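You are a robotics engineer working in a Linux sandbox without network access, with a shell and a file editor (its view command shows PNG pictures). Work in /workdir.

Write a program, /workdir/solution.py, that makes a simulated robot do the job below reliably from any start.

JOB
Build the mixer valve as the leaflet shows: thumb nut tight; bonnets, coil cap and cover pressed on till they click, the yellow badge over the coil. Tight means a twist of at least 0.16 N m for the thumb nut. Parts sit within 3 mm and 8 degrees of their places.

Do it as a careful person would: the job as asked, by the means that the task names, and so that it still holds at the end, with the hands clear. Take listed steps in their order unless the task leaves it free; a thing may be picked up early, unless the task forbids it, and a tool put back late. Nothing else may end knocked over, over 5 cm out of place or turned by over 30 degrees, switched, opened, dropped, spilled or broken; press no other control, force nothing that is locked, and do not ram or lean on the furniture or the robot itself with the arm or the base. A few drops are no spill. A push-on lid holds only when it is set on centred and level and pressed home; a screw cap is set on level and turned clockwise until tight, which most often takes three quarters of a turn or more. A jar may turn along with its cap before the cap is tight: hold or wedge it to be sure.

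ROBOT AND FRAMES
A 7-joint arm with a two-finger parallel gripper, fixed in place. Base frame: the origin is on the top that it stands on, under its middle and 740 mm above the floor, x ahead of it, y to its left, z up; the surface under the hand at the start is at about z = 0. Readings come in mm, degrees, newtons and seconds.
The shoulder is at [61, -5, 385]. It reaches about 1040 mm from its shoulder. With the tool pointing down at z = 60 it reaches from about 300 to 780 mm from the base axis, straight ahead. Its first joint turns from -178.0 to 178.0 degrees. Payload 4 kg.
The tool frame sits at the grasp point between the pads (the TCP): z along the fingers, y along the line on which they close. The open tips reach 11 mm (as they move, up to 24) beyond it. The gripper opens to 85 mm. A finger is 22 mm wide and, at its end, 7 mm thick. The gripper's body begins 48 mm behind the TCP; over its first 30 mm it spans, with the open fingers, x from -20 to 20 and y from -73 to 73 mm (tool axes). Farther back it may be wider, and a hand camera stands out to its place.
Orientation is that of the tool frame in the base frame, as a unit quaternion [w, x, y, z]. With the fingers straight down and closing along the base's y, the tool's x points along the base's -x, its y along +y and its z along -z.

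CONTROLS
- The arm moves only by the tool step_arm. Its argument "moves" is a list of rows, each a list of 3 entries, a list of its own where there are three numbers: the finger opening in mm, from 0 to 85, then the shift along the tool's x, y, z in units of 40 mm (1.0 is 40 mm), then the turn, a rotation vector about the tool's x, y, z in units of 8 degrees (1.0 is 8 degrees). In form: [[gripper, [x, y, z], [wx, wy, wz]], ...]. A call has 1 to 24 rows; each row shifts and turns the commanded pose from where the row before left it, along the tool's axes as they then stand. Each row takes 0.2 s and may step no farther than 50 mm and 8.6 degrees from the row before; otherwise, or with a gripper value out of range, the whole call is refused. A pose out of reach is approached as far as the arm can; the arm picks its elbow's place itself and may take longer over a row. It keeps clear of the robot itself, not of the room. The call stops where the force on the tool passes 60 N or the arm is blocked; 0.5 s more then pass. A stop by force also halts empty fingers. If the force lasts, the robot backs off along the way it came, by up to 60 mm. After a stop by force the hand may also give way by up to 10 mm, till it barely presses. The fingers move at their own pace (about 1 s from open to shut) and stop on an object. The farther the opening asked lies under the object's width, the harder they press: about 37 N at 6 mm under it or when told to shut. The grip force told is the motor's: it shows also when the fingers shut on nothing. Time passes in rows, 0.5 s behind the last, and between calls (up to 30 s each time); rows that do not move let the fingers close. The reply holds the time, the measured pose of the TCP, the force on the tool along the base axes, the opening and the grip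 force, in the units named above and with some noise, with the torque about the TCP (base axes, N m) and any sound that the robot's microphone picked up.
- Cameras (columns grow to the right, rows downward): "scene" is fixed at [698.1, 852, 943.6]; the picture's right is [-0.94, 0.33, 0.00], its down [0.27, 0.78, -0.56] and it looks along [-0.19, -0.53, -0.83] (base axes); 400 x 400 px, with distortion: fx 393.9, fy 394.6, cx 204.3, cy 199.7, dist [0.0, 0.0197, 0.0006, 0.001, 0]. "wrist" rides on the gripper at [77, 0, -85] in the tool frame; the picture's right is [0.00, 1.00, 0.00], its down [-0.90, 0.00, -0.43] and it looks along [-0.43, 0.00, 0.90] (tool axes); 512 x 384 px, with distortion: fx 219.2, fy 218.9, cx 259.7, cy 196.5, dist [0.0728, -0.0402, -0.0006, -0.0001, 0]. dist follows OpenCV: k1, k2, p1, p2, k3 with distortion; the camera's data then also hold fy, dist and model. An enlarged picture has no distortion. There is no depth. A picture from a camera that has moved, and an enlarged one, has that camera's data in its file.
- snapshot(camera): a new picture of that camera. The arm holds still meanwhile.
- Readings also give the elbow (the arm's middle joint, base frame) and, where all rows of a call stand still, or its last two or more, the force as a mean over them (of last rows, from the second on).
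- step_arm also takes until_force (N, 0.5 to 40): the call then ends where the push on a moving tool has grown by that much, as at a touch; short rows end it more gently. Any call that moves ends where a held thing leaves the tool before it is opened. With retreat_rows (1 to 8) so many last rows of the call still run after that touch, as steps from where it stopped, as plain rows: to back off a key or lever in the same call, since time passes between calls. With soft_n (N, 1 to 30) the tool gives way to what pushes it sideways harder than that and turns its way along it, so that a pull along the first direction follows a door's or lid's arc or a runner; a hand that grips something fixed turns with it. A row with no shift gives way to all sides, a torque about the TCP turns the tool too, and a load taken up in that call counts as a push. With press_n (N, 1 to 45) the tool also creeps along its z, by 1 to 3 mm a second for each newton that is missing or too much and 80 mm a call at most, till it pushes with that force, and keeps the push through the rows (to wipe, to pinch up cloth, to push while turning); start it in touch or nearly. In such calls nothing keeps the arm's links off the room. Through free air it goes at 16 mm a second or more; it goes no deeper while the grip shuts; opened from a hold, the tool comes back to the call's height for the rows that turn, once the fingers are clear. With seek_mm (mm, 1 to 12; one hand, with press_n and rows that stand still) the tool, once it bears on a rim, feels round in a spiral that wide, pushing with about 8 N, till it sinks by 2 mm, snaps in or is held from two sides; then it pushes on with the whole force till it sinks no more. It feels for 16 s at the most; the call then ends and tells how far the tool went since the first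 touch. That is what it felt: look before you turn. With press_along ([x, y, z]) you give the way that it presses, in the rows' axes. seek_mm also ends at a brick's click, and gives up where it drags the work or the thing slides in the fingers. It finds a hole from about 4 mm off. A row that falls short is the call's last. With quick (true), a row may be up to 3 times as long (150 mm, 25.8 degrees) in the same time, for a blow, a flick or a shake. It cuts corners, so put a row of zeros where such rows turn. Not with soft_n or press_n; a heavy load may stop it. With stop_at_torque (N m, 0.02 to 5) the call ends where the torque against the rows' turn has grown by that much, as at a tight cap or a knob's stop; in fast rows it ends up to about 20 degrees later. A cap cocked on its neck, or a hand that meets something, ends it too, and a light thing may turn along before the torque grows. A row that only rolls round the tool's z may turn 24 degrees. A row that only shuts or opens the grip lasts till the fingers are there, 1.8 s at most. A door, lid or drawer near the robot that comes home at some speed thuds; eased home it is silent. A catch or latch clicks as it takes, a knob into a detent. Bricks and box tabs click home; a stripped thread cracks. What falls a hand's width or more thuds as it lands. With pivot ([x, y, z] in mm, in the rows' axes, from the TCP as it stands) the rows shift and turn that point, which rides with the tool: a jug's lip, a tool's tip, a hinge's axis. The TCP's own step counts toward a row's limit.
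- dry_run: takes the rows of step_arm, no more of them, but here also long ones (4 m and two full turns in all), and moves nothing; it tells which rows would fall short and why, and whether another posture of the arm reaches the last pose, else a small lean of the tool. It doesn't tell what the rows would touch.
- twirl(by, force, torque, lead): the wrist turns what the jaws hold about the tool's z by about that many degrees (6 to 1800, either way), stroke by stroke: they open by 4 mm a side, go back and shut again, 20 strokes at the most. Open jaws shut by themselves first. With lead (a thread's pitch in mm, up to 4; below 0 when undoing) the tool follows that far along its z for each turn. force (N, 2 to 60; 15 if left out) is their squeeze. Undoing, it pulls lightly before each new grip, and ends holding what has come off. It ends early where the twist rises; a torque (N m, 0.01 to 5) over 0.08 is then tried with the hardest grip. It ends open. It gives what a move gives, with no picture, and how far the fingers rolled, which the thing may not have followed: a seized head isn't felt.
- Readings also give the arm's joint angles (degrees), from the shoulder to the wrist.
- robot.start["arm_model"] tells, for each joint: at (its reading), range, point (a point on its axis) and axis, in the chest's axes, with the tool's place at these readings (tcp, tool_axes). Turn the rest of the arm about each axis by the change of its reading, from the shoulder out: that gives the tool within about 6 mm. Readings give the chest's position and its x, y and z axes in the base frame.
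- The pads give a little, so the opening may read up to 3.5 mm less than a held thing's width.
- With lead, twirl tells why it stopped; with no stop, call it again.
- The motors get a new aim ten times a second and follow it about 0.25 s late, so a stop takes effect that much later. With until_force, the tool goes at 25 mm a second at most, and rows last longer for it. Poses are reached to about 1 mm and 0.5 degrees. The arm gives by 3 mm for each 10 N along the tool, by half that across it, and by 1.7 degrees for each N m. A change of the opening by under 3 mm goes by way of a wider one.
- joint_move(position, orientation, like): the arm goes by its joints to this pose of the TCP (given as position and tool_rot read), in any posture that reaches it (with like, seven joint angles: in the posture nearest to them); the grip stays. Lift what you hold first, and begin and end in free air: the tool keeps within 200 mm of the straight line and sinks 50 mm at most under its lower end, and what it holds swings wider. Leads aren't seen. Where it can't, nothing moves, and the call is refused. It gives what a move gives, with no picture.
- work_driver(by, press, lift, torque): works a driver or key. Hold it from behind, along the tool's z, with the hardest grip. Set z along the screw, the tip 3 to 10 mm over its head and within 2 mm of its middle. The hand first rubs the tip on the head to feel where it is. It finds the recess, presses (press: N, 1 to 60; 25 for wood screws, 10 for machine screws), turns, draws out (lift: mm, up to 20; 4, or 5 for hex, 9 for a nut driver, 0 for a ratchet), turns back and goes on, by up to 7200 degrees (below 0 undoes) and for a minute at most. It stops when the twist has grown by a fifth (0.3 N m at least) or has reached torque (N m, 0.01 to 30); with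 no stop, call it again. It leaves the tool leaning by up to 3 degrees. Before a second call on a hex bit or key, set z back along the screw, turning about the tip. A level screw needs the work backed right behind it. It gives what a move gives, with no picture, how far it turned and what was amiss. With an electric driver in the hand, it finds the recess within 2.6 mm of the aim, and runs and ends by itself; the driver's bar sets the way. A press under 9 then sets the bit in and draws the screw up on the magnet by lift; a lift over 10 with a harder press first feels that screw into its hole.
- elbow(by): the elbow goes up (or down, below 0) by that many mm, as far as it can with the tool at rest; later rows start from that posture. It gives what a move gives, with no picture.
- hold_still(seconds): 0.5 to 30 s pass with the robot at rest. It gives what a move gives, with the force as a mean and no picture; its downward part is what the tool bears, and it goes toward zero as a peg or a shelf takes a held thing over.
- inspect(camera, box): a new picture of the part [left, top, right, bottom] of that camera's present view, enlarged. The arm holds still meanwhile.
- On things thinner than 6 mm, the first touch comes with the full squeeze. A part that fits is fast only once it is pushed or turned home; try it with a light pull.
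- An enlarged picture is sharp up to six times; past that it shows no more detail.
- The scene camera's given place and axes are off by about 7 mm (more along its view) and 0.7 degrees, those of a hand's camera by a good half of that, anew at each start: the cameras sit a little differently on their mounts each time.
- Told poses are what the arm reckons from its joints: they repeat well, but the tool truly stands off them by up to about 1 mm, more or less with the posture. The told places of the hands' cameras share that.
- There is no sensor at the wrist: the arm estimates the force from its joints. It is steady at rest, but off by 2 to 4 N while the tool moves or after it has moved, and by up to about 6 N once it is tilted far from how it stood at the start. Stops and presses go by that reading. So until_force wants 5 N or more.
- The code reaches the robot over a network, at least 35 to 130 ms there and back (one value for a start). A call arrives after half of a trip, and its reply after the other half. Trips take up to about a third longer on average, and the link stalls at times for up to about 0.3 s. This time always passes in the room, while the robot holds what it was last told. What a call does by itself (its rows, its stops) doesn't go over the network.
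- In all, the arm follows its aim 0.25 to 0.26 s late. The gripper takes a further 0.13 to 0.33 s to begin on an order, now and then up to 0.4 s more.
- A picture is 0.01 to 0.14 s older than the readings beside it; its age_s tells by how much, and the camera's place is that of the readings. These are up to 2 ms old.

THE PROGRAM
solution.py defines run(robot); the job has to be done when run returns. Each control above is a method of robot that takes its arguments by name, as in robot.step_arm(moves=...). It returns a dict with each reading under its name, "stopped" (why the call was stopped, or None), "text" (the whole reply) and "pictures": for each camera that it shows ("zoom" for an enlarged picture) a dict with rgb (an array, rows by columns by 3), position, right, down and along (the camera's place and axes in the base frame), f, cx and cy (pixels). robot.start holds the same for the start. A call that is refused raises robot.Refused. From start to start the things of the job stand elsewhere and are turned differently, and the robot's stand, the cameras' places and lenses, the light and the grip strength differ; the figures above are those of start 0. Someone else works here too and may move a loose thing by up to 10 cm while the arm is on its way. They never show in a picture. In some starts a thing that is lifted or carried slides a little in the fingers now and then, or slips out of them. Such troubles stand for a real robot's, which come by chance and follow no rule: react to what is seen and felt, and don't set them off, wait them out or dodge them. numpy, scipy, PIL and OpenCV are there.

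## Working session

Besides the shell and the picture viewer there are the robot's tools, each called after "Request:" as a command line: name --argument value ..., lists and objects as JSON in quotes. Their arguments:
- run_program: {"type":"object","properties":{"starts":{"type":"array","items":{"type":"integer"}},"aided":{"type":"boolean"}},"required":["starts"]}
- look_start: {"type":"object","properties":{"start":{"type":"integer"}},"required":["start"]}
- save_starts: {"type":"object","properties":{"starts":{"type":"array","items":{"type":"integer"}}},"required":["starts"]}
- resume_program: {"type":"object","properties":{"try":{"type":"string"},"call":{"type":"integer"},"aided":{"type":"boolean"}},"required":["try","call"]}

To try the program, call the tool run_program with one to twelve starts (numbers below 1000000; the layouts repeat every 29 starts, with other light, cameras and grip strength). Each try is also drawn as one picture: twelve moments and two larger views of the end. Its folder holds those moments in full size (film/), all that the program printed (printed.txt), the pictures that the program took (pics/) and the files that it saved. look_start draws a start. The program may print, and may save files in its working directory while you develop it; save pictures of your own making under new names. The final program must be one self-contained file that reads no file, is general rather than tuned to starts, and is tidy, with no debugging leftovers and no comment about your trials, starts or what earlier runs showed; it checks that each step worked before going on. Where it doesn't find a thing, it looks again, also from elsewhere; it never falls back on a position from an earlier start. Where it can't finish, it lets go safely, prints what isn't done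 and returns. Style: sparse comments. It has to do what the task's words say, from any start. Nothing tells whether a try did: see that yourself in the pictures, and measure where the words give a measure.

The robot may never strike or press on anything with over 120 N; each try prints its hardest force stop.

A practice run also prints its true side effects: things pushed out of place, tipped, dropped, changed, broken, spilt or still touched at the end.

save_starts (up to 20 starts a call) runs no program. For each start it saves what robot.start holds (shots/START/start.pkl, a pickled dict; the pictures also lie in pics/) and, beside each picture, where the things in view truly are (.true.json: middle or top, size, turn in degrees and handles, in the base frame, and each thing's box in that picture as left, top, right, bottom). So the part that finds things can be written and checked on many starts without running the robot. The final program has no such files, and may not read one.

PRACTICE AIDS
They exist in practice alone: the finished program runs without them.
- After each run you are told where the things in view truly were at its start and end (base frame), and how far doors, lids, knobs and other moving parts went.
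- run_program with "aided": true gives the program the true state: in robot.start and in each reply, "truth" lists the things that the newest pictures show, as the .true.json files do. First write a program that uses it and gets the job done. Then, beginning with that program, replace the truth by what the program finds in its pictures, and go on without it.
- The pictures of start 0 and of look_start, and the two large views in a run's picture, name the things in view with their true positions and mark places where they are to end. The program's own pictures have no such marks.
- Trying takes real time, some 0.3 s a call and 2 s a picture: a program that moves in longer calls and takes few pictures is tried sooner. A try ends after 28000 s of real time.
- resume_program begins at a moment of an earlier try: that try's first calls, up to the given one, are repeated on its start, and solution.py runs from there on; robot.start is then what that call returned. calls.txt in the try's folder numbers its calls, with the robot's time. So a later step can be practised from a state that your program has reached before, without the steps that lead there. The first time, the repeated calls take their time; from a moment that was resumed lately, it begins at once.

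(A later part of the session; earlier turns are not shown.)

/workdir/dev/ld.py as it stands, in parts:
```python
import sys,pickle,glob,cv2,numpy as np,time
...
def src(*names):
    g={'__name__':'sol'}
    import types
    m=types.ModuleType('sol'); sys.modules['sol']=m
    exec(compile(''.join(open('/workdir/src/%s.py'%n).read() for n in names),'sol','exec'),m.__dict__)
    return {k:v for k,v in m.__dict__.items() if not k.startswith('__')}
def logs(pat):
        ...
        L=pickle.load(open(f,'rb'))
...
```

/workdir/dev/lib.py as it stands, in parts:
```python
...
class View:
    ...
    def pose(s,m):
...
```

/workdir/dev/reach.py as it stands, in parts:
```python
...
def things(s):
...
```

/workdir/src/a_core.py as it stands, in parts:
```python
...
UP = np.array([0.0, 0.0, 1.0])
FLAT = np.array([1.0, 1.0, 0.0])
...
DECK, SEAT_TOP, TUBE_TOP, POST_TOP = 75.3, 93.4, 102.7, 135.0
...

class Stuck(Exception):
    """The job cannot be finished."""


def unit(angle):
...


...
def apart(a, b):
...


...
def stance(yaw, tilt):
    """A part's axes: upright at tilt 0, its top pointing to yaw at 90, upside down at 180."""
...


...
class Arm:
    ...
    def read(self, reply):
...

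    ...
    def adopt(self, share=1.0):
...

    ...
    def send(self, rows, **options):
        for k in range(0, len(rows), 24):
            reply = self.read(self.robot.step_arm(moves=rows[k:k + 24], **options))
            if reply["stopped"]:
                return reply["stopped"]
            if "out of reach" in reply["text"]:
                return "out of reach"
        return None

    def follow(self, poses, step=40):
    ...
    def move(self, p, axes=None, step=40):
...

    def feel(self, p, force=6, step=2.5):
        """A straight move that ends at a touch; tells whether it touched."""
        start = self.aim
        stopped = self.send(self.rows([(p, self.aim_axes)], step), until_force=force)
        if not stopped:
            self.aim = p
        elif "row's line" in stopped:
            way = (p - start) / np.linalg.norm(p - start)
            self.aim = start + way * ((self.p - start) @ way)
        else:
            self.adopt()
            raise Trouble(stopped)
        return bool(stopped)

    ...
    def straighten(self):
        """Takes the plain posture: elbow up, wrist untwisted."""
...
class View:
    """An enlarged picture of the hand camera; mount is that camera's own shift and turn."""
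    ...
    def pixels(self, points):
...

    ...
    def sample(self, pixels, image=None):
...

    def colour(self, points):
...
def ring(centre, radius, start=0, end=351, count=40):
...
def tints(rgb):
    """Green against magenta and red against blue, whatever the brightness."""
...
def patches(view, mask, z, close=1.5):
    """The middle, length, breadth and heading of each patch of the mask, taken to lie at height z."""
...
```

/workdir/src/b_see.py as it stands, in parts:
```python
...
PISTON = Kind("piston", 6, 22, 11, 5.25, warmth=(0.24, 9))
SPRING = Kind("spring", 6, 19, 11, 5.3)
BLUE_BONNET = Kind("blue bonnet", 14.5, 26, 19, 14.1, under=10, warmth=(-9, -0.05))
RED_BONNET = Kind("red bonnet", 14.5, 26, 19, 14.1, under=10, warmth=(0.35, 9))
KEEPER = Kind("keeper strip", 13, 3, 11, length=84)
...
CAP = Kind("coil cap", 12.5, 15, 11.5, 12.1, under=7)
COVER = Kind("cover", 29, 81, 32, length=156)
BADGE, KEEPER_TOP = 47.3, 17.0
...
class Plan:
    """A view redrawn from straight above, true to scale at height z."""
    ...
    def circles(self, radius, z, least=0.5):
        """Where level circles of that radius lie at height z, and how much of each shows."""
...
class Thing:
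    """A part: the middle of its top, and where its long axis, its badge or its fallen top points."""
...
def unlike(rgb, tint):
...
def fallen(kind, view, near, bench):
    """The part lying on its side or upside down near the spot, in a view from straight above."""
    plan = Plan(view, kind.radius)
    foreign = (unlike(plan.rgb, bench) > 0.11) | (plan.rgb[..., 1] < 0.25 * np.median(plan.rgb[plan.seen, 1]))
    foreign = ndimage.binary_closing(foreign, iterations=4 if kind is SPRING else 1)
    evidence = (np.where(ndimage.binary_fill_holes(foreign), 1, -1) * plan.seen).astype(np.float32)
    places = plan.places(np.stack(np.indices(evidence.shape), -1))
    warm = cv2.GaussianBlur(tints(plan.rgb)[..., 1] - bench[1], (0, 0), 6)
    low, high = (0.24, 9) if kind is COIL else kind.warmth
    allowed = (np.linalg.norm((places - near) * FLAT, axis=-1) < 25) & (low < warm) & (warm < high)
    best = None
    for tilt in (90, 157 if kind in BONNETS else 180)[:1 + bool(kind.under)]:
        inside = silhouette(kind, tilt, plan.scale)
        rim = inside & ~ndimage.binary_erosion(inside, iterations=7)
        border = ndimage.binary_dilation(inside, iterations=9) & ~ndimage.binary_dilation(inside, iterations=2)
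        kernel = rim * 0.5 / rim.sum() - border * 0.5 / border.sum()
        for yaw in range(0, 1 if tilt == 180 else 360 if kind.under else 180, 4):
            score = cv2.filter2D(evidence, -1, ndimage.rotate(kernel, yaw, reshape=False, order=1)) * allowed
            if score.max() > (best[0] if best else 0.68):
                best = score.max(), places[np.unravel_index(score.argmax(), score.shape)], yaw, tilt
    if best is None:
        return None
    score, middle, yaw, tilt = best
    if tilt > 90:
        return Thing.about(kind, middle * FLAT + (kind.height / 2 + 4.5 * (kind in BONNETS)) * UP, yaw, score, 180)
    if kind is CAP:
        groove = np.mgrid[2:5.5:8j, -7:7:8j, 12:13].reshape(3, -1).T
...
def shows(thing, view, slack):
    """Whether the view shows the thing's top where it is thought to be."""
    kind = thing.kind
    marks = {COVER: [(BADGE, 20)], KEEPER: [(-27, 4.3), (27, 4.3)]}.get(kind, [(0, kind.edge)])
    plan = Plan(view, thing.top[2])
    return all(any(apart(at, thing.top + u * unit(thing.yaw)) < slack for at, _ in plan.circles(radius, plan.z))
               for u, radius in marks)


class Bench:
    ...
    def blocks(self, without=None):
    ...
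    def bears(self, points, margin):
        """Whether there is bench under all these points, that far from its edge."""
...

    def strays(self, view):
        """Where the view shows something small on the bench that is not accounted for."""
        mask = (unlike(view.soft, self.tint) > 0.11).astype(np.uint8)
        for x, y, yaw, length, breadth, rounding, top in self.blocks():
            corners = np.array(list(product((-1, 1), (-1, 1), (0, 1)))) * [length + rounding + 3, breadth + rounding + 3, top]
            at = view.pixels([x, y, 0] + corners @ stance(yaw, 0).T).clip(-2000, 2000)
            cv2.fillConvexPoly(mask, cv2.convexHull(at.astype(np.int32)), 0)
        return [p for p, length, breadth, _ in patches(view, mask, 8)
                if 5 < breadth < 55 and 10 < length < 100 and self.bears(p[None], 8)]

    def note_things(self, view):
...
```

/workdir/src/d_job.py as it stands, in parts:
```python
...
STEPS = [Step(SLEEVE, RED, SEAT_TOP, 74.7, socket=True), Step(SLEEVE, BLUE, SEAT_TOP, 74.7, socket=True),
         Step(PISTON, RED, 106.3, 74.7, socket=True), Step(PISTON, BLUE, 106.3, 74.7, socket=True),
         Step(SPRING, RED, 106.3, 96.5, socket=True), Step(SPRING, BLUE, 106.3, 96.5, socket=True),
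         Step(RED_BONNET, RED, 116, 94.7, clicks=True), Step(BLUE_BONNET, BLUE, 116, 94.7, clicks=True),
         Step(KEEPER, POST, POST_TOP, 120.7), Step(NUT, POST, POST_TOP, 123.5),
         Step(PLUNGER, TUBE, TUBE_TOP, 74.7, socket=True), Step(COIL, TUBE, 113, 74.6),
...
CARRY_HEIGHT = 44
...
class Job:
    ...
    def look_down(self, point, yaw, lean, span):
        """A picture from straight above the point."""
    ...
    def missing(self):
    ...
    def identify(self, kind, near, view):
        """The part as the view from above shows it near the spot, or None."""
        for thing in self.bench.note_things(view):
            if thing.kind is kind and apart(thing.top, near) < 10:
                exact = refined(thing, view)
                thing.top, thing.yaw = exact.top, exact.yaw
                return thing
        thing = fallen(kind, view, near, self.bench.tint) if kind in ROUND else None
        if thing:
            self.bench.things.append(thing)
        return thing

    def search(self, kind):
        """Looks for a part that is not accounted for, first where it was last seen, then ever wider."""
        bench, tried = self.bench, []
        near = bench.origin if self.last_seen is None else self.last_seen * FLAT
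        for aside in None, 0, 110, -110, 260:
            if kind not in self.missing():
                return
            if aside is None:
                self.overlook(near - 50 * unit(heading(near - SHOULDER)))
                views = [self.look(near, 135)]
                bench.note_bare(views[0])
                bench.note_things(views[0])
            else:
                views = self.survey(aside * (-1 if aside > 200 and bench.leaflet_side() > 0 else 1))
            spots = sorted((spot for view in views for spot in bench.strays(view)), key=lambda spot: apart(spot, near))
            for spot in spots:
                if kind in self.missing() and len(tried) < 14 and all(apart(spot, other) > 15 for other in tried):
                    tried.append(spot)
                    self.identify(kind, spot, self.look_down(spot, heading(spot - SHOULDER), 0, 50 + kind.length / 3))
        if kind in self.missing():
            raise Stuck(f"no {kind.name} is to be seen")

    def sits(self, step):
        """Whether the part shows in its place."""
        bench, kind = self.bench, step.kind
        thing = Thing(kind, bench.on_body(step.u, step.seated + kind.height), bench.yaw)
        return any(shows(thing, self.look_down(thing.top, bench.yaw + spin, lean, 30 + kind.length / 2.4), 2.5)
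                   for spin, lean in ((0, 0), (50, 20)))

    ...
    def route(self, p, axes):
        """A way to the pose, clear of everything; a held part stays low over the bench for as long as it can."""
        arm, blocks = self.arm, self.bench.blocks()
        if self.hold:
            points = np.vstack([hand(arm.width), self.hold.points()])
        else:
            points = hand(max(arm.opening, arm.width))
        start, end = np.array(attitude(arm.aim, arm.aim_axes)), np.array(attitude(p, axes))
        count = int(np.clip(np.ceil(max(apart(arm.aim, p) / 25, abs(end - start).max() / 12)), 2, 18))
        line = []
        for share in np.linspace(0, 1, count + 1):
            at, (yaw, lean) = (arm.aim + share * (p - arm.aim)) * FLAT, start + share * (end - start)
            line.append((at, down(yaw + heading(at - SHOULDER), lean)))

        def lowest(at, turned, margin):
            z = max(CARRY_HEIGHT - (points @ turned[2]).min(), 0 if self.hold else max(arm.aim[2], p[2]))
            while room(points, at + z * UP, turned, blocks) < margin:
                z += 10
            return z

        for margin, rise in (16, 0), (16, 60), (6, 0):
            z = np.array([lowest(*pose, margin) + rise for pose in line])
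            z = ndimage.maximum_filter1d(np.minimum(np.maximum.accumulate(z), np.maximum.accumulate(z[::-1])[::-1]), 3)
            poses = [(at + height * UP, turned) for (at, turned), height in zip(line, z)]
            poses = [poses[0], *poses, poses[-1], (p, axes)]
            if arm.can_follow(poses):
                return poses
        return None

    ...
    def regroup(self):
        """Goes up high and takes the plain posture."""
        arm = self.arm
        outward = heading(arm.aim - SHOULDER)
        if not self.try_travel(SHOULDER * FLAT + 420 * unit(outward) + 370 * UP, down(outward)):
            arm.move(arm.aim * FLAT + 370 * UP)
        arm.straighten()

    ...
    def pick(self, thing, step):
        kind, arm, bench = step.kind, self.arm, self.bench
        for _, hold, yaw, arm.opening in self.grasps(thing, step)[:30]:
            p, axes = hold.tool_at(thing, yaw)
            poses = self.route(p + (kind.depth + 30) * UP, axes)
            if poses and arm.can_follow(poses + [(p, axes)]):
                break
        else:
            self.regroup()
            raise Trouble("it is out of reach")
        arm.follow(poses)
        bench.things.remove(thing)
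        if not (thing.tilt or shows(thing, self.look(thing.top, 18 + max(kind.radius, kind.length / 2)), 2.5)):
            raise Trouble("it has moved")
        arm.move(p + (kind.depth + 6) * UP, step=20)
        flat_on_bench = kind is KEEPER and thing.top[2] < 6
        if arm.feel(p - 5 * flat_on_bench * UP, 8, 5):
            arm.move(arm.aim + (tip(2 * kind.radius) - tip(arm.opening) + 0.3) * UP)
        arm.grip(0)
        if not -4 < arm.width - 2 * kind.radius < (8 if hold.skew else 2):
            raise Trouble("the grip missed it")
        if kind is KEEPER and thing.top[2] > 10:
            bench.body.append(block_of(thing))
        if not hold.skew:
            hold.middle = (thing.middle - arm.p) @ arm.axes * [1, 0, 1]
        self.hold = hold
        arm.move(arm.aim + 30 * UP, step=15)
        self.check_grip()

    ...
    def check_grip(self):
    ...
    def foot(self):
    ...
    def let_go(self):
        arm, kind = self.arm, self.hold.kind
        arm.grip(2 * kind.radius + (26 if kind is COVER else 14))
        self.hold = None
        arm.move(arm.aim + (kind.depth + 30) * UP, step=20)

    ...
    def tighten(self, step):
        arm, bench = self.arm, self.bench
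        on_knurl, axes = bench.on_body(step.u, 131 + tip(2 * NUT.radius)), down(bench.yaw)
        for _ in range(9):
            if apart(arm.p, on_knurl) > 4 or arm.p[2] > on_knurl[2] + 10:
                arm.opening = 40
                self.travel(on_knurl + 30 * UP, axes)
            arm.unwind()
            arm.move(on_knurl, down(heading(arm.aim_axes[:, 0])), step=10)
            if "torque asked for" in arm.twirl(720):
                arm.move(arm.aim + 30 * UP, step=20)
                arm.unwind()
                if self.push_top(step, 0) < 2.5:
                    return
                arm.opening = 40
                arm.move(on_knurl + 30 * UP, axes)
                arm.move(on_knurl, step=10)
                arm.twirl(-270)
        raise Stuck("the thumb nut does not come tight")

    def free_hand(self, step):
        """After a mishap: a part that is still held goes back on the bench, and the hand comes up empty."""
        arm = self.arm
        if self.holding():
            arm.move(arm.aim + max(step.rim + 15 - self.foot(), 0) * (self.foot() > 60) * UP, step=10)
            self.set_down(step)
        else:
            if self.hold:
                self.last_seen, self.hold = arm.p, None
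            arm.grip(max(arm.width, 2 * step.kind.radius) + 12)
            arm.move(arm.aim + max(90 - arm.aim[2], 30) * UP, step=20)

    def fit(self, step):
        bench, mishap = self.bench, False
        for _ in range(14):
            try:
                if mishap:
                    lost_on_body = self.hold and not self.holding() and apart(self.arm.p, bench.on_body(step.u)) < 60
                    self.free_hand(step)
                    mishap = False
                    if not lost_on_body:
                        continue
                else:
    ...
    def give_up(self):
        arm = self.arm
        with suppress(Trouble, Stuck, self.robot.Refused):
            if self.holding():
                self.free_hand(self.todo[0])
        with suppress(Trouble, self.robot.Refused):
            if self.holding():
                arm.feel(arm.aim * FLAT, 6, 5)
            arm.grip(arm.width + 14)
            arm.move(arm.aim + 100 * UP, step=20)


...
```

View /workdir/pics/m.png

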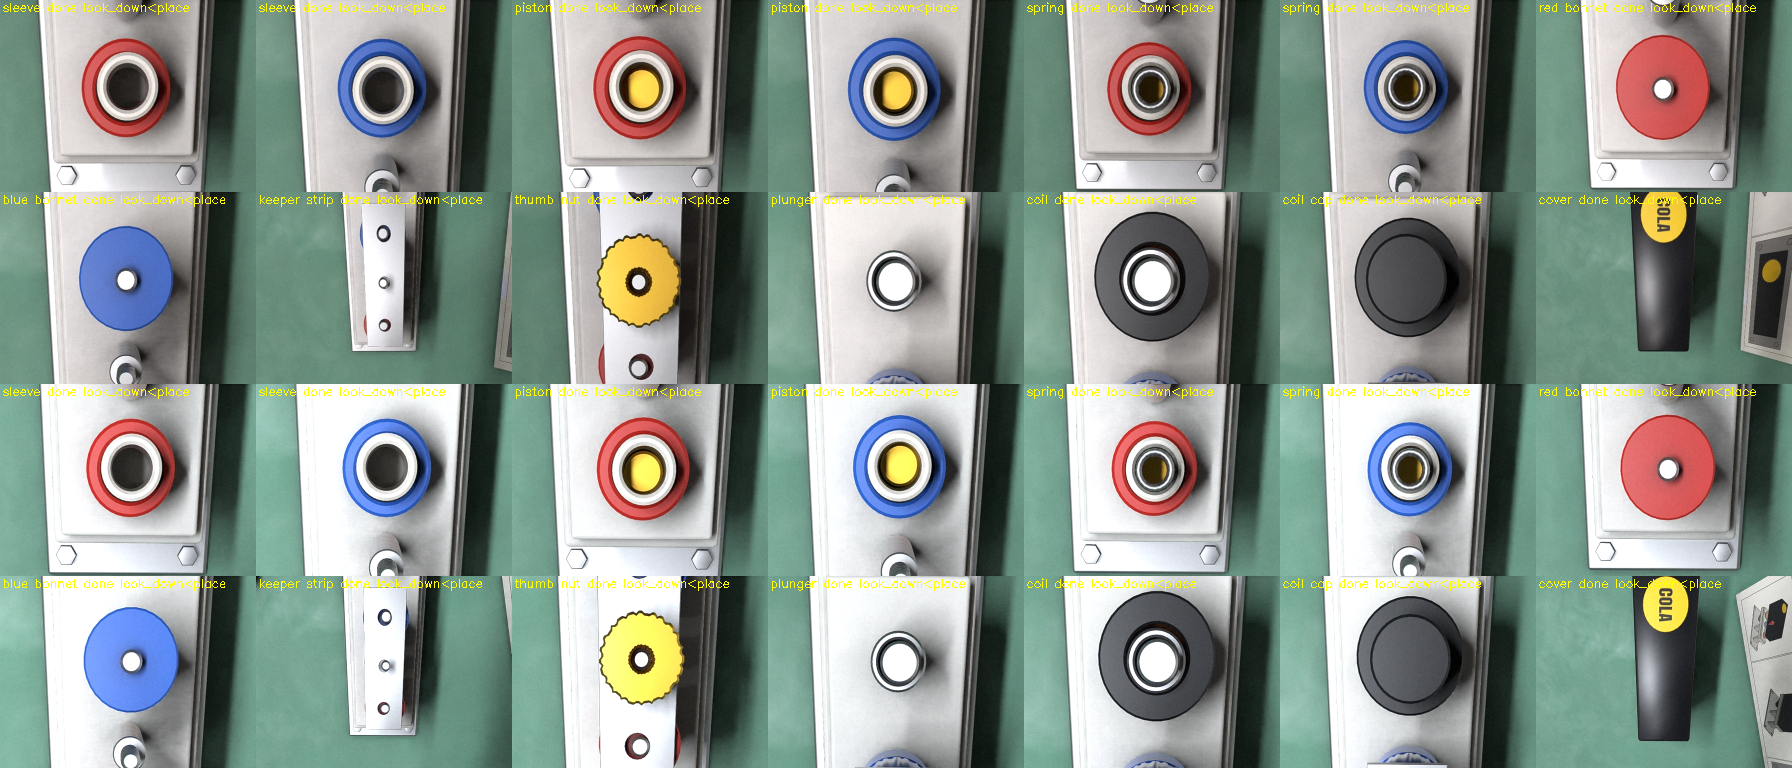

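```bash
cd /workdir && python - <<'EOF'
import re
def sub(path, a, b, n=1):
    s=open(path).read(); assert s.count(a)>=1, (path,a); assert n!=1 or s.count(a)==1, (path, a, s.count(a)); open(path,'w').write(s.replace(a,b))
B='src/b_see.py'; D='src/d_job.py'; A='src/a_core.py'
sub(B,'''    marks = {COVER: [(BADGE, 20)], KEEPER: [(-27, 4.3), (27, 4.3)]}.get(kind, [(0, kind.edge)])
    plan = Plan(view, thing.top[2])
    return all(any(apart(at, thing.top + u * unit(thing.yaw)) < slack for at, _ in plan.circles(radius, plan.z))
               for u, radius in marks)
''','''    marks = {COVER: [(BADGE, 20)], KEEPER: [(-27, 4.3), (27, 4.3)]}.get(kind, [(0, kind.edge), (0, kind.hole)])
    plan = Plan(view, thing.top[2])
    return all(any(apart(at, thing.top + u * unit(thing.yaw)) < slack for at, _ in plan.circles(radius, plan.z, 0.4))
               for u, radius in marks if radius)


def shows_fitted(thing, view):
    """Stacked parts have like outlines, so the brightness of the middle has to be right too."""
    deck = view.colour(ring(thing.top * FLAT + DECK * UP, 22)).mean()
    bright = view.colour(ring(thing.top, 2)).mean() > 0.5 * deck
    expected = {PISTON: True, SPRING: False, RED_BONNET: True, BLUE_BONNET: True, CAP: False}.get(thing.kind, bright)
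    return bright == expected and shows(thing, view, 2.5)
''')
EOF
cat > dev/t11.py <<'EOF'
from ld import *
globals().update(src('a_core','b_see','c_hand','d_job'))
from collections import defaultdict
R=defaultdict(list)
def feats(step,l):
    o,yaw,tint=l['body']; view=View(l['pic'],l['mount']); k=step.kind
    top=o+step.u*unit(yaw)+(step.seated+k.height)*UP
    deck = view.colour(ring(top * FLAT + DECK * UP, 22)).mean()
    return [shows_fitted(Thing(k,top,yaw),view),view.colour(ring(top, 2)).mean()/deck,deck]
for n,L in logs('01[34]*'):
    D=[l for l in L if ' done look_down<place' in l['tag']]
    for i,l in enumerate(D):
        R[i,'+'].append(feats(STEPS[i],l))
        prev=[j for j in range(i) if STEPS[j].u==STEPS[i].u]
        if prev: R[i,'-'].append(feats(STEPS[i],D[prev[-1]]))
        else:
            m=[x for x in L if 'measure_body' in x['tag']][-1]; m=dict(m,body=l['body'],mount=l['mount'])
            R[i,'-'].append(feats(STEPS[i],m))
for (i,s),r in sorted(R.items()):
    r=np.array(r,float); print('%-13s'%STEPS[i].kind.name,s,len(r),*['%s %.2f %.2f |'%(nme,r[:,j].min(),r[:,j].max()) for j,nme in enumerate('ok ratio deck'.split())])
EOF
cd dev; python t11.py
```

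```text
sleeve        + 14 ok 1.00 1.00 | ratio 0.17 0.20 | deck 137.59 188.45 |
sleeve        - 14 ok 0.00 0.00 | ratio 0.49 0.58 | deck 128.35 163.85 |
sleeve        + 14 ok 1.00 1.00 | ratio 0.16 0.21 | deck 149.15 201.71 |
sleeve        - 14 ok 0.00 0.00 | ratio 0.69 0.74 | deck 156.55 191.44 |
piston        + 14 ok 1.00 1.00 | ratio 1.01 1.18 | deck 144.61 176.86 |
piston        - 14 ok 0.00 0.00 | ratio 0.17 0.20 | deck 137.59 188.45 |
piston        + 14 ok 1.00 1.00 | ratio 0.98 1.06 | deck 144.98 188.86 |
piston        - 14 ok 0.00 0.00 | ratio 0.16 0.20 | deck 149.15 201.71 |
spring        + 14 ok 1.00 1.00 | ratio 0.11 0.15 | deck 145.74 184.45 |
spring        - 14 ok 0.00 0.00 | ratio 1.01 1.16 | deck 144.61 176.86 |
spring        + 14 ok 1.00 1.00 | ratio 0.12 0.14 | deck 142.63 197.65 |
spring        - 14 ok 0.00 0.00 | ratio 0.97 1.04 | deck 144.98 188.86 |
red bonnet    + 13 ok 1.00 1.00 | ratio 1.39 1.57 | deck 134.31 176.53 |
red bonnet    - 13 ok 0.00 0.00 | ratio 0.11 0.15 | deck 145.74 184.45 |
blue bonnet   + 12 ok 1.00 1.00 | ratio 1.35 1.50 | deck 134.16 188.03 |
blue bonnet   - 12 ok 0.00 0.00 | ratio 0.12 0.14 | deck 142.63 197.65 |
keeper strip  + 12 ok 1.00 1.00 | ratio 0.77 0.96 | deck 170.23 215.38 |
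keeper strip  - 12 ok 0.00 0.00 | ratio 0.60 0.83 | deck 119.42 144.64 |
thumb nut     + 11 ok 1.00 1.00 | ratio 0.57 0.83 | deck 153.86 206.13 |
thumb nut     - 11 ok 0.00 0.00 | ratio 0.73 0.82 | deck 170.23 215.38 |
plunger       + 11 ok 1.00 1.00 | ratio 1.16 1.27 | deck 166.94 198.61 |
plunger       - 11 ok 0.00 0.00 | ratio 0.01 0.20 | deck 166.09 203.44 |
coil          + 10 ok 1.00 1.00 | ratio 1.42 1.64 | deck 134.60 171.34 |
coil          - 10 ok 0.00 0.00 | ratio 1.16 1.26 | deck 166.94 198.61 |
coil cap      + 10 ok 0.00 1.00 | ratio 0.18 0.50 | deck 135.07 175.98 |
coil cap      - 10 ok 0.00 0.00 | ratio 1.42 1.64 | deck 134.60 171.34 |
cover         + 9 ok 1.00 1.00 | ratio 1.06 1.21 | deck 53.18 63.49 |
cover         - 9 ok 0.00 0.00 | ratio 0.69 0.79 | deck 147.56 182.24 |
```

```bash
cd /workdir && cat > dev/ed.py <<'EOF'
def sub(path, a, b, n=1):
    path='/workdir/src/'+{'A':'a_core','B':'b_see','C':'c_hand','D':'d_job'}[path]+'.py'
    s=open(path).read(); assert s.count(a)==n, (path, a, s.count(a)); open(path,'w').write(s.replace(a,b))
EOF
cd dev && python - <<'EOF'
from ed import sub
sub('B','> 0.5 * deck','> 0.72 * deck')
sub('B','''    def strays(self, view):
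        """Where the view shows something small on the bench that is not accounted for."""
        mask = (unlike(view.soft, self.tint) > 0.11).astype(np.uint8)
        for x, y, yaw, length, breadth, rounding, top in self.blocks():
            corners = np.array(list(product((-1, 1), (-1, 1), (0, 1)))) * [length + rounding + 3, breadth + rounding + 3, top]
            at = view.pixels([x, y, 0] + corners @ stance(yaw, 0).T).clip(-2000, 2000)
            cv2.fillConvexPoly(mask, cv2.convexHull(at.astype(np.int32)), 0)
        return [p for p, length, breadth, _ in patches(view, mask, 8)
                if 5 < breadth < 55 and 10 < length < 100 and self.bears(p[None], 8)]
''','''    def unexplained(self, view, margin):
        """The pixels that show none of the known things."""
        mask = np.ones(view.rgb.shape[:2], np.uint8)
        for x, y, yaw, length, breadth, rounding, top in self.blocks():
            corners = np.array(list(product((-length, length), (-breadth, breadth), (0, top))))
            hull = [x, y, 0] + ring(corners[:, None], rounding + margin, 0, 330, 12) @ stance(yaw, 0).T
            cv2.fillConvexPoly(mask, cv2.convexHull(view.pixels(hull).reshape(-1, 2).clip(-2000, 2000).astype(int)), 0)
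        return mask

    def strays(self, view):
        """Where the view shows something small on the bench that is not accounted for."""
        labels, _ = ndimage.label((unlike(view.soft, self.tint) > 0.11) * self.unexplained(view, 3))
        cut_off = np.concatenate([[0], labels[0], labels[-1], labels[:, 0], labels[:, -1]])
        return [p for p, length, breadth, _ in patches(view, ~np.isin(labels, cut_off), 8)
                if 5 < breadth < 55 and 10 < length < 100 and self.bears(p[None], 8)]
''')
EOF
cat ../runs/017_start30/out.txt | cut -c1-190 | head -90
```

```text
#37 p18 t45 survey 0 ->  | [768.3 397.4 326.4] [ 0. 35.] w 85.3   J 
#41 p19 t65 identify sleeve [481.3 118.2  15.5]  -> <sleeve [481.2 117.2  15.5] yaw 0 tilt 0 s 0.97> | [406.9  96.8 136.5] [ 0. -0.] w 34.9   J 
#50 p21 t74 pick <sleeve [481.2 117.2  15.5] yaw 0 tilt 0 s 0.97> sleeve ->  | [481.6 117.7  72.1] [-0. -0.] w 18.1 foot 29.6  J [ 18  48   4 108  -7  24   6]
INJECT sleeve [481.8 117.2 106.2] from body 129
#53 p21 t78 put_on sleeve -> EXC | [481.8 117.2 106.2] [0. 0.] w 0.0 foot 63.7  J 
sleeve: the held thing left the tool
#55 p21 t80 free_hand sleeve ->  | [481.1 116.7 136.4] [0. 0.] w 30.9   J 
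#61 p23 t89 identify sleeve [481.7 116.7  15.5]  -> <sleeve [481.6 116.3  15.5] yaw 0 tilt 0 s 0.97> | [407.6  96.  136.3] [ 0. -0.] w 35.3   J 
#70 p25 t98 pick <sleeve [481.6 116.3  15.5] yaw 0 tilt 0 s 0.97> sleeve ->  | [482.  116.4  72.4] [-0. -0.] w 18.5 foot 30.1  J [ 18  47   4 109  -8  24   7]
#75 p26 t105 sink [540.5 164.5  42.3] 77.5 -> True | [540.9 165.1 120.2] [26.  0.] w 18.5 foot 77.9  J 
#77 p26 t108 put_on sleeve ->  | [540.9 165.1 164.2] [26.  0.] w 33.2   J 
#80 p27 t111 sits sleeve -> True | [486.  110.2 210.7] [30.  0.] w 33.2   J 
#83 p28 t114 identify sleeve [476.2 247.2  15.5]  -> <sleeve [476.1 246.8  15.5] yaw 0 tilt 0 s 0.97> | [409.5 207.2 136.3] [ 0. -0.] w 35.7   J 
#92 p30 t124 pick <sleeve [476.1 246.8  15.5] yaw 0 tilt 0 s 0.97> sleeve ->  | [476.4 247.2  72.3] [0. 0.] w 18.5 foot 29.6  J [31 50  1 99 -1 31  2]
INJECT sleeve [527.4 224.7 176.9] from body 56
#95 p30 t128 put_on sleeve -> EXC | [527.4 224.7 176.9] [12.  0.] w 0.0 foot 134.2 heard: thud J 
sleeve: the held thing left the tool
#97 p30 t130 free_hand sleeve ->  | [527.4 224.5 206.4] [12.  0.] w 30.9  heard: thud J 
#100 p31 t133 sits sleeve -> True | [523.8 148.1 210.7] [27. -0.] w 30.9  heard: thud J 
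#103 p32 t137 identify piston [389.7 238.7  11. ]  -> <piston [389.7 238.2  11. ] yaw 0 tilt 0 s 0.99> | [327.5 192.9 127.1] [ 0. -0.] w 27.9  heard: thud J 
#112 p34 t146 pick <piston [389.7 238.2  11. ] yaw 0 tilt 0 s 0.99> piston ->  | [389.5 238.1  66.2] [ 0. -0.] w 12.0 foot 29.8 heard: thud J [ 35  47  -1 114   2  19  -2]
#117 p35 t153 sink [540.4 164.4  36.4] 96.5 -> True | [540.2 164.3 132. ] [26.  0.] w 12.0 foot 95.6  J 
#119 p35 t156 put_on piston ->  | [540.7 164.4 174.1] [26.  0.] w 26.5   J 
#122 p36 t159 sits piston -> True | [485.5 109.8 201.9] [31.  0.] w 26.5   J 
#125 p37 t163 identify piston [353.  129.1  11. ]  -> <piston [352.  128.4  11. ] yaw 0 tilt 0 s 0.98> | [269.7  92.3 142.6] [ -0. -10.] w 28.3   J 
#134 p39 t172 pick <piston [352.  128.4  11. ] yaw 0 tilt 0 s 0.98> piston ->  | [356.6 130.   66. ] [ -0. -10.] w 12.0 foot 30.1  J [ 22  46  -1 120   3  24  -2]
#139 p40 t180 sink [581.9 205.8  35.9] 98.5 -> True | [582.  206.  134.8] [ 23. -10.] w 12.0 foot 98.9  J 
#141 p40 t183 put_on piston ->  | [582.2 206.1 176.2] [ 23. -10.] w 26.5   J 
#147 p42 t189 sits piston -> False | [582.6 159.3 180.8] [78. 20.] w 26.5   J 
#166 p51 t211 survey 0 ->  | [768.6 396.7 326.1] [-0. 35.] w 85.3   J 
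#170 p52 t231 identify piston [465.2 383.9   8. ]  ->  | [409.4 330.4 113.3] [0. 0.] w 85.3   J 
#173 p53 t235 identify piston [331.7 286.9   8. ]  ->  | [278.6 230.8 113. ] [-0.  0.] w 85.3   J 
#189 p61 t251 survey 110 ->  | [685.6 470.3 327. ] [ 0. 32.] w 85.3   J 
#198 p62 t271 identify piston [787.7 290.2   8. ]  ->  | [765.  281.5 126.2] [ 0. 30.] w 85.3   J 
#215 p70 t289 survey -110 ->  | [852.2 323.4 325.2] [ 0. 40.] w 85.3   J 
#219 p71 t308 identify piston [549.1 343.3   8. ]  ->  | [485.5 298.3 113. ] [0. 0.] w 85.3   J 
#222 p72 t312 identify piston [430.1 242.7   8. ]  ->  | [365.4 200.  113. ] [0. 0.] w 85.3   J 
#225 p73 t315 identify piston [415.6 201.    8. ]  ->  | [348.3 162.7 113.3] [-0. -0.] w 85.3   J 
#229 p74 t323 identify piston [857.1 394.7   8. ]  ->  | [835.1 385.  124. ] [-0. 30.] w 85.3   J 
#236 p74 t326 regroup -> EXC | [834.7 384.7 310.3] [-0. 30.] w 85.3   J [26 74 -9  1  9 74  0]
#236 p74 t326 survey 260 ->  | [834.7 384.7 310.3] [-0. 30.] w 85.3   J 
piston: out of reach
#238 p74 t329 free_hand piston -> EXC | [832.1 383.9 324. ] [-0. 31.] w 85.3   J 
piston: out of reach
#240 p74 t331 free_hand piston -> EXC | [830.4 382.6 339.3] [-0. 31.] w 85.3   J 
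piston: out of reach
#242 p74 t334 free_hand piston -> EXC | [828.2 381.9 354. ] [-0. 31.] w 85.3   J 
piston: out of reach
#244 p74 t336 free_hand piston -> EXC | [826.6 380.9 367.9] [-0. 32.] w 85.3   J 
piston: out of reach
#246 p74 t339 free_hand piston -> EXC | [824.5 379.7 382. ] [-0. 32.] w 85.3   J 
piston: out of reach
#248 p74 t342 free_hand piston -> EXC | [822.9 380.  390. ] [-0. 33.] w 85.3   J 
piston: out of reach
#250 p74 t344 free_hand piston -> EXC | [821.6 379.2 397.7] [-0. 33.] w 85.3   J 
piston: out of reach
#252 p74 t346 free_hand piston -> EXC | [821.2 377.9 404.4] [-0. 33.] w 85.3   J 
piston: out of reach
#254 p74 t348 free_hand piston -> EXC | [819.6 378.  411.8] [-0. 34.] w 85.3   J 
piston: out of reach
#256 p74 t350 free_hand piston -> EXC | [818.3 376.9 418.6] [-0. 34.] w 85.3   J 
piston: out of reach
#258 p74 t352 free_hand piston -> EXC | [816.8 377.  425.2] [-0. 34.] w 85.3   J 
piston: out of reach
#260 p74 t354 free_hand piston -> EXC | [815.7 375.7 432. ] [-0. 34.] w 85.3   J 
piston: out of reach
Stopped: the piston could not be fitted. Not done: piston, spring, spring, red bonnet, blue bonnet, keeper strip, thumb nut, plunger, coil, coil cap, cover
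```

```bash
cd /workdir/dev && python - <<'EOF'
from ed import sub
sub('A','''class Stuck(Exception):''','''class OutOfReach(Trouble):
    """The arm fell short of a pose."""


class Stuck(Exception):''')
sub('A','''            if "out of reach" in reply["text"]:
                return "out of reach"
''','''            if "out of reach" in reply["text"]:
                self.adopt()
                raise OutOfReach("the arm does not reach that far")
''')
sub('A','''    def feel(self, p,''','''    def rise(self, by, step=20):
        with suppress(OutOfReach):
            self.move(self.aim + by * UP, step=step)

    def feel(self, p,''')
sub('B','''    foreign = (unlike(plan.rgb, bench) > 0.11) | (plan.rgb[..., 1] < 0.25 * np.median(plan.rgb[plan.seen, 1]))
    foreign = ndimage.binary_closing(foreign, iterations=4 if kind is SPRING else 1)
    evidence = (np.where(ndimage.binary_fill_holes(foreign), 1, -1) * plan.seen).astype(np.float32)
    places = plan.places(np.stack(np.indices(evidence.shape), -1))
    warm = cv2.GaussianBlur(tints(plan.rgb)[..., 1] - bench[1], (0, 0), 6)
''','''    foreign = (unlike(plan.rgb, bench.tint) > 0.11) | (plan.rgb[..., 1] < 0.25 * np.median(plan.rgb[plan.seen, 1]))
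    foreign = ndimage.binary_closing(foreign, iterations=4 if kind is SPRING else 1)
    places = plan.places(np.stack(np.indices(foreign.shape), -1))
    telling = (plan.seen * view.sample(view.pixels(places), bench.unexplained(view, 1.5))).astype(np.float32)
    evidence = np.where(ndimage.binary_fill_holes(foreign), telling, -telling)
    warm = cv2.GaussianBlur(tints(plan.rgb)[..., 1] - bench.tint[1], (0, 0), 6)
''')
sub('B','''            score = cv2.filter2D(evidence, -1, ndimage.rotate(kernel, yaw, reshape=False, order=1)) * allowed
            if score.max() > (best[0] if best else 0.68):''','''            turned = ndimage.rotate(kernel, yaw, reshape=False, order=1)
            score = allowed * cv2.filter2D(evidence, -1, turned) / (0.4 + 0.6 * cv2.filter2D(telling, -1, abs(turned)))
            if score.max() > (best[0] if best else 0.62):''')
sub('D','''fallen(kind, view, near, self.bench.tint)''','''fallen(kind, view, near, self.bench)''')
sub('D','''            for spot in spots:
                if kind in self.missing() and len(tried) < 14 and all(apart(spot, other) > 15 for other in tried):
''','''            limit = len(tried) + 6
            for spot in spots:
                if kind in self.missing() and len(tried) < limit and all(apart(spot, other) > 15 for other in tried):
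''')
sub('D','''        return any(shows(thing, self.look_down(thing.top, bench.yaw + spin, lean, 30 + kind.length / 2.4), 2.5)
                   for spin, lean in ((0, 0), (50, 20)))''','''        return any(shows_fitted(thing, self.look_down(thing.top, bench.yaw + spin, lean, 30 + kind.length / 2.4))
                   for spin, lean in ((0, 0), (50, 20)))''')
sub('D','''        def lowest(at, turned, margin):
            z = max(CARRY_HEIGHT - (points @ turned[2]).min(), 0 if self.hold else max(arm.aim[2], p[2]))
''','''        def lowest(at, turned, floor, margin):
            z = max(CARRY_HEIGHT - (points @ turned[2]).min(), floor)
''')
sub('D','''        for margin, rise in (16, 0), (16, 60), (6, 0):
            z = np.array([lowest(*pose, margin) + rise for pose in line])
''','''        slope = np.linspace(arm.aim[2], p[2], count + 1)
        floors = [0 * slope] if self.hold else [np.full_like(slope, slope.max()), slope, 0 * slope]
        for (margin, rise), floor in product(((16, 0), (16, 60), (6, 0)), floors):
            z = np.array([lowest(*pose, least, margin) + rise for pose, least in zip(line, floor)])
''')
sub('D','''            arm.move(arm.aim * FLAT + 370 * UP)
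        arm.straighten()''','''            arm.rise(370 - arm.aim[2], 40)
        arm.straighten()''')
sub('D','''        arm.move(arm.aim + 30 * UP, step=15)
        self.check_grip()''','''        arm.rise(30, 15)
        self.check_grip()''')
sub('D','''        arm.move(arm.aim + (kind.depth + 30) * UP, step=20)''','''        arm.rise(kind.depth + 30)''')
sub('D','''                arm.move(arm.aim + 30 * UP, step=20)''','''                arm.rise(30)''')
sub('D','''            arm.move(arm.aim + max(step.rim + 15 - self.foot(), 0) * (self.foot() > 60) * UP, step=10)''','''            arm.rise(max(step.rim + 15 - self.foot(), 0) * (self.foot() > 60), 10)''')
sub('D','''            arm.move(arm.aim + max(90 - arm.aim[2], 30) * UP, step=20)''','''            arm.rise(max(90 - arm.aim[2], 30))''')
sub('D','''            arm.move(arm.aim + 100 * UP, step=20)''','''            arm.rise(100)''')
sub('D','''        bench, mishap = self.bench, False
''','''        bench, mishap, self.arm.heard = self.bench, False, ""
''')
EOF
cd .. && ./mk dev/dbg.py && echo ok
```

```text
ok
```

Request:
run_program --starts '[33,35,48,61]' --aided true

```text
start 33: the program ran to its end; ended at 728 s after 405 calls; force stops 0; side effects: none; picture: runs/018_start33/film.png
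truly, at the start (base frame, mm): ceramic sleeve middle [428.0, 186.0, 16.0], turned -138.0 degrees; flow piston middle [468.0, 196.0, 11.0], turned -148.0 degrees; piston spring middle [377.0, 247.0, 10.0], turned -112.0 degrees; ceramic sleeve middle [559.0, 110.0, 16.0], turned -159.0 degrees; flow piston middle [469.0, 55.0, 11.0], turned -109.0 degrees; piston spring middle [366.0, 113.0, 10.0], turned -123.0 degrees; keeper strip middle [710.0, 307.0, 16.0], turned -135.0 degrees; solenoid plunger middle [575.0, 348.0, 19.0], turned -128.0 degrees; copper coil middle [564.0, 429.0, 14.0], turned -125.0 degrees; blue bonnet middle [299.0, 27.0, 16.0], turned -139.0 degrees; red bonnet middle [408.0, 140.0, 16.0], turned -118.0 degrees; thumb nut middle [520.0, 300.0, 8.0], turned -153.0 degrees; coil cap middle [696.0, 509.0, 8.0], turned -149.0 degrees; valve cover middle [869.0, 424.0, 41.0], turned -104.0 degrees
truly, at the end (base frame, mm): valve cover middle [576.0, 202.0, 107.0], turned -135.0 degrees; leaflet middle [763.0, 50.0, 133.0], turned -116.0 degrees; keeper rest middle [711.0, 306.0, 7.0], turned -136.0 degrees
The mixer valve is built.

start 35: the program ran to its end; ended at 797 s after 449 calls; force stops 0; side effects: none; picture: runs/018_start35/film.png
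truly, at the start (base frame, mm): ceramic sleeve middle [472.0, 258.0, 16.0], turned -111.0 degrees; flow piston middle [400.0, 100.0, 11.0], turned -123.0 degrees; piston spring middle [375.0, 209.0, 10.0], turned -165.0 degrees; ceramic sleeve middle [429.0, 157.0, 16.0], turned -108.0 degrees; flow piston middle [454.0, 195.0, 11.0], turned -144.0 degrees; piston spring middle [420.0, -30.0, 10.0], turned -130.0 degrees; keeper strip middle [711.0, 306.0, 16.0], turned -158.0 degrees; solenoid plunger middle [574.0, 382.0, 19.0], turned -114.0 degrees; copper coil middle [597.0, 463.0, 14.0], turned -119.0 degrees; blue bonnet middle [279.0, 103.0, 16.0], turned -144.0 degrees; red bonnet middle [340.0, -11.0, 16.0], turned -99.0 degrees; thumb nut middle [596.0, 302.0, 8.0], turned -150.0 degrees; coil cap middle [764.0, 482.0, 8.0], turned -155.0 degrees; valve cover middle [865.0, 428.0, 41.0], turned -117.0 degrees; keeper rest middle [711.0, 306.0, 7.0], turned -158.0 degrees
truly, at the end (base frame, mm): keeper strip middle [559.0, 183.0, 122.0], turned -135.0 degrees; copper coil middle [610.0, 234.0, 88.0], turned -115.0 degrees; blue bonnet middle [578.0, 203.0, 110.0], turned -123.0 degrees; red bonnet middle [540.0, 165.0, 110.0], turned -52.0 degrees; thumb nut middle [559.0, 184.0, 131.0], turned 99.0 degrees; coil cap middle [610.0, 235.0, 110.0], turned -147.0 degrees; valve cover middle [867.0, 429.0, 41.0], turned -116.0 degrees; keeper rest middle [711.0, 306.0, 7.0], turned -158.0 degrees; leaflet middle [702.0, -18.0, 133.0], turned -148.0 degrees
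cover: the grip missed it
cover: the grip missed it
cover: the grip missed it
cover: the grip missed it
cover: the grip missed it
cover: the grip missed it
cover: the grip missed it
Stopped: the cover could not be fitted. Not done: cover

start 48: the program ran to its end; ended at 911 s after 519 calls; force stops 0; side effects: none; picture: runs/018_start48/film.png
truly, at the start (base frame, mm): ceramic sleeve middle [507.0, 232.0, 16.0], turned -123.0 degrees; flow piston middle [424.0, 215.0, 11.0], turned -154.0 degrees; piston spring middle [441.0, 158.0, 10.0], turned -132.0 degrees; ceramic sleeve middle [467.0, 96.0, 16.0], turned -159.0 degrees; flow piston middle [417.0, 107.0, 11.0], turned -112.0 degrees; piston spring middle [386.0, -22.0, 10.0], turned -143.0 degrees; keeper strip middle [726.0, 314.0, 16.0], turned -115.0 degrees; solenoid plunger middle [707.0, 402.0, 19.0], turned -171.0 degrees; copper coil middle [570.0, 440.0, 14.0], turned -127.0 degrees; blue bonnet middle [334.0, 91.0, 16.0], turned -97.0 degrees; red bonnet middle [381.0, 134.0, 16.0], turned -111.0 degrees; thumb nut middle [624.0, 318.0, 8.0], turned -121.0 degrees; coil cap middle [678.0, 371.0, 8.0], turned -161.0 degrees; valve cover middle [865.0, 434.0, 41.0], turned -104.0 degrees
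truly, at the end (base frame, mm): keeper strip middle [559.0, 184.0, 122.0], turned -135.0 degrees; solenoid plunger middle [691.0, 398.0, 6.0], turned 107.0 degrees; copper coil middle [570.0, 440.0, 14.0], turned -127.0 degrees; blue bonnet middle [578.0, 203.0, 110.0], turned -69.0 degrees; thumb nut middle [559.0, 184.0, 131.0], turned -174.0 degrees; coil cap middle [678.0, 371.0, 8.0], turned -161.0 degrees; valve cover middle [865.0, 434.0, 41.0], turned -104.0 degrees; keeper rest middle [724.0, 313.0, 7.0], turned -116.0 degrees; leaflet middle [633.0, -27.0, 133.0], turned -124.0 degrees
sleeve: it has moved
plunger: it slipped out of the fingers
plunger: it is out of reach
plunger: it is out of reach
plunger: it is not where it was
plunger: it is not where it was
plunger: it is not where it was
plunger: it is not where it was
Stopped: the plunger could not be fitted. Not done: plunger, coil, coil cap, cover

start 61: the program ran to its end; ended at 949 s after 556 calls; force stops 0; side effects: none; picture: runs/018_start61/film.png
truly, at the start (base frame, mm): ceramic sleeve middle [465.0, -336.0, 16.0], turned -173.0 degrees; flow piston middle [403.0, -86.0, 11.0], turned 163.0 degrees; piston spring middle [354.0, -284.0, 10.0], turned -151.0 degrees; ceramic sleeve middle [479.0, -185.0, 16.0], turned 144.0 degrees; flow piston middle [433.0, -153.0, 11.0], turned 170.0 degrees; piston spring middle [286.0, -337.0, 10.0], turned 171.0 degrees; keeper strip middle [662.0, -347.0, 16.0], turned 178.0 degrees; solenoid plunger middle [680.0, -135.0, 19.0], turned -178.0 degrees; copper coil middle [769.0, -109.0, 14.0], turned 156.0 degrees; blue bonnet middle [346.0, -115.0, 16.0], turned 157.0 degrees; red bonnet middle [368.0, -357.0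, 16.0], turned 180.0 degrees; thumb nut middle [686.0, -259.0, 8.0], turned -150.0 degrees; coil cap middle [911.0, -197.0, 8.0], turned 166.0 degrees; valve cover middle [860.0, -328.0, 41.0], turned -174.0 degrees
truly, at the end (base frame, mm): valve cover middle [550.0, -265.0, 107.0], turned -180.0 degrees; leaflet middle [653.0, -493.0, 133.0], turned 178.0 degrees; keeper rest middle [662.0, -347.0, 7.0], turned 178.0 degrees
piston: stopped in row 12: the held thing left the tool; the commanded pose is now the measured one
coil: stopped in row 11: the held thing left the tool; the commanded pose is now the measured one
cover: the grip missed it
cover: the grip missed it
cover: the grip missed it
The mixer valve is built.
```

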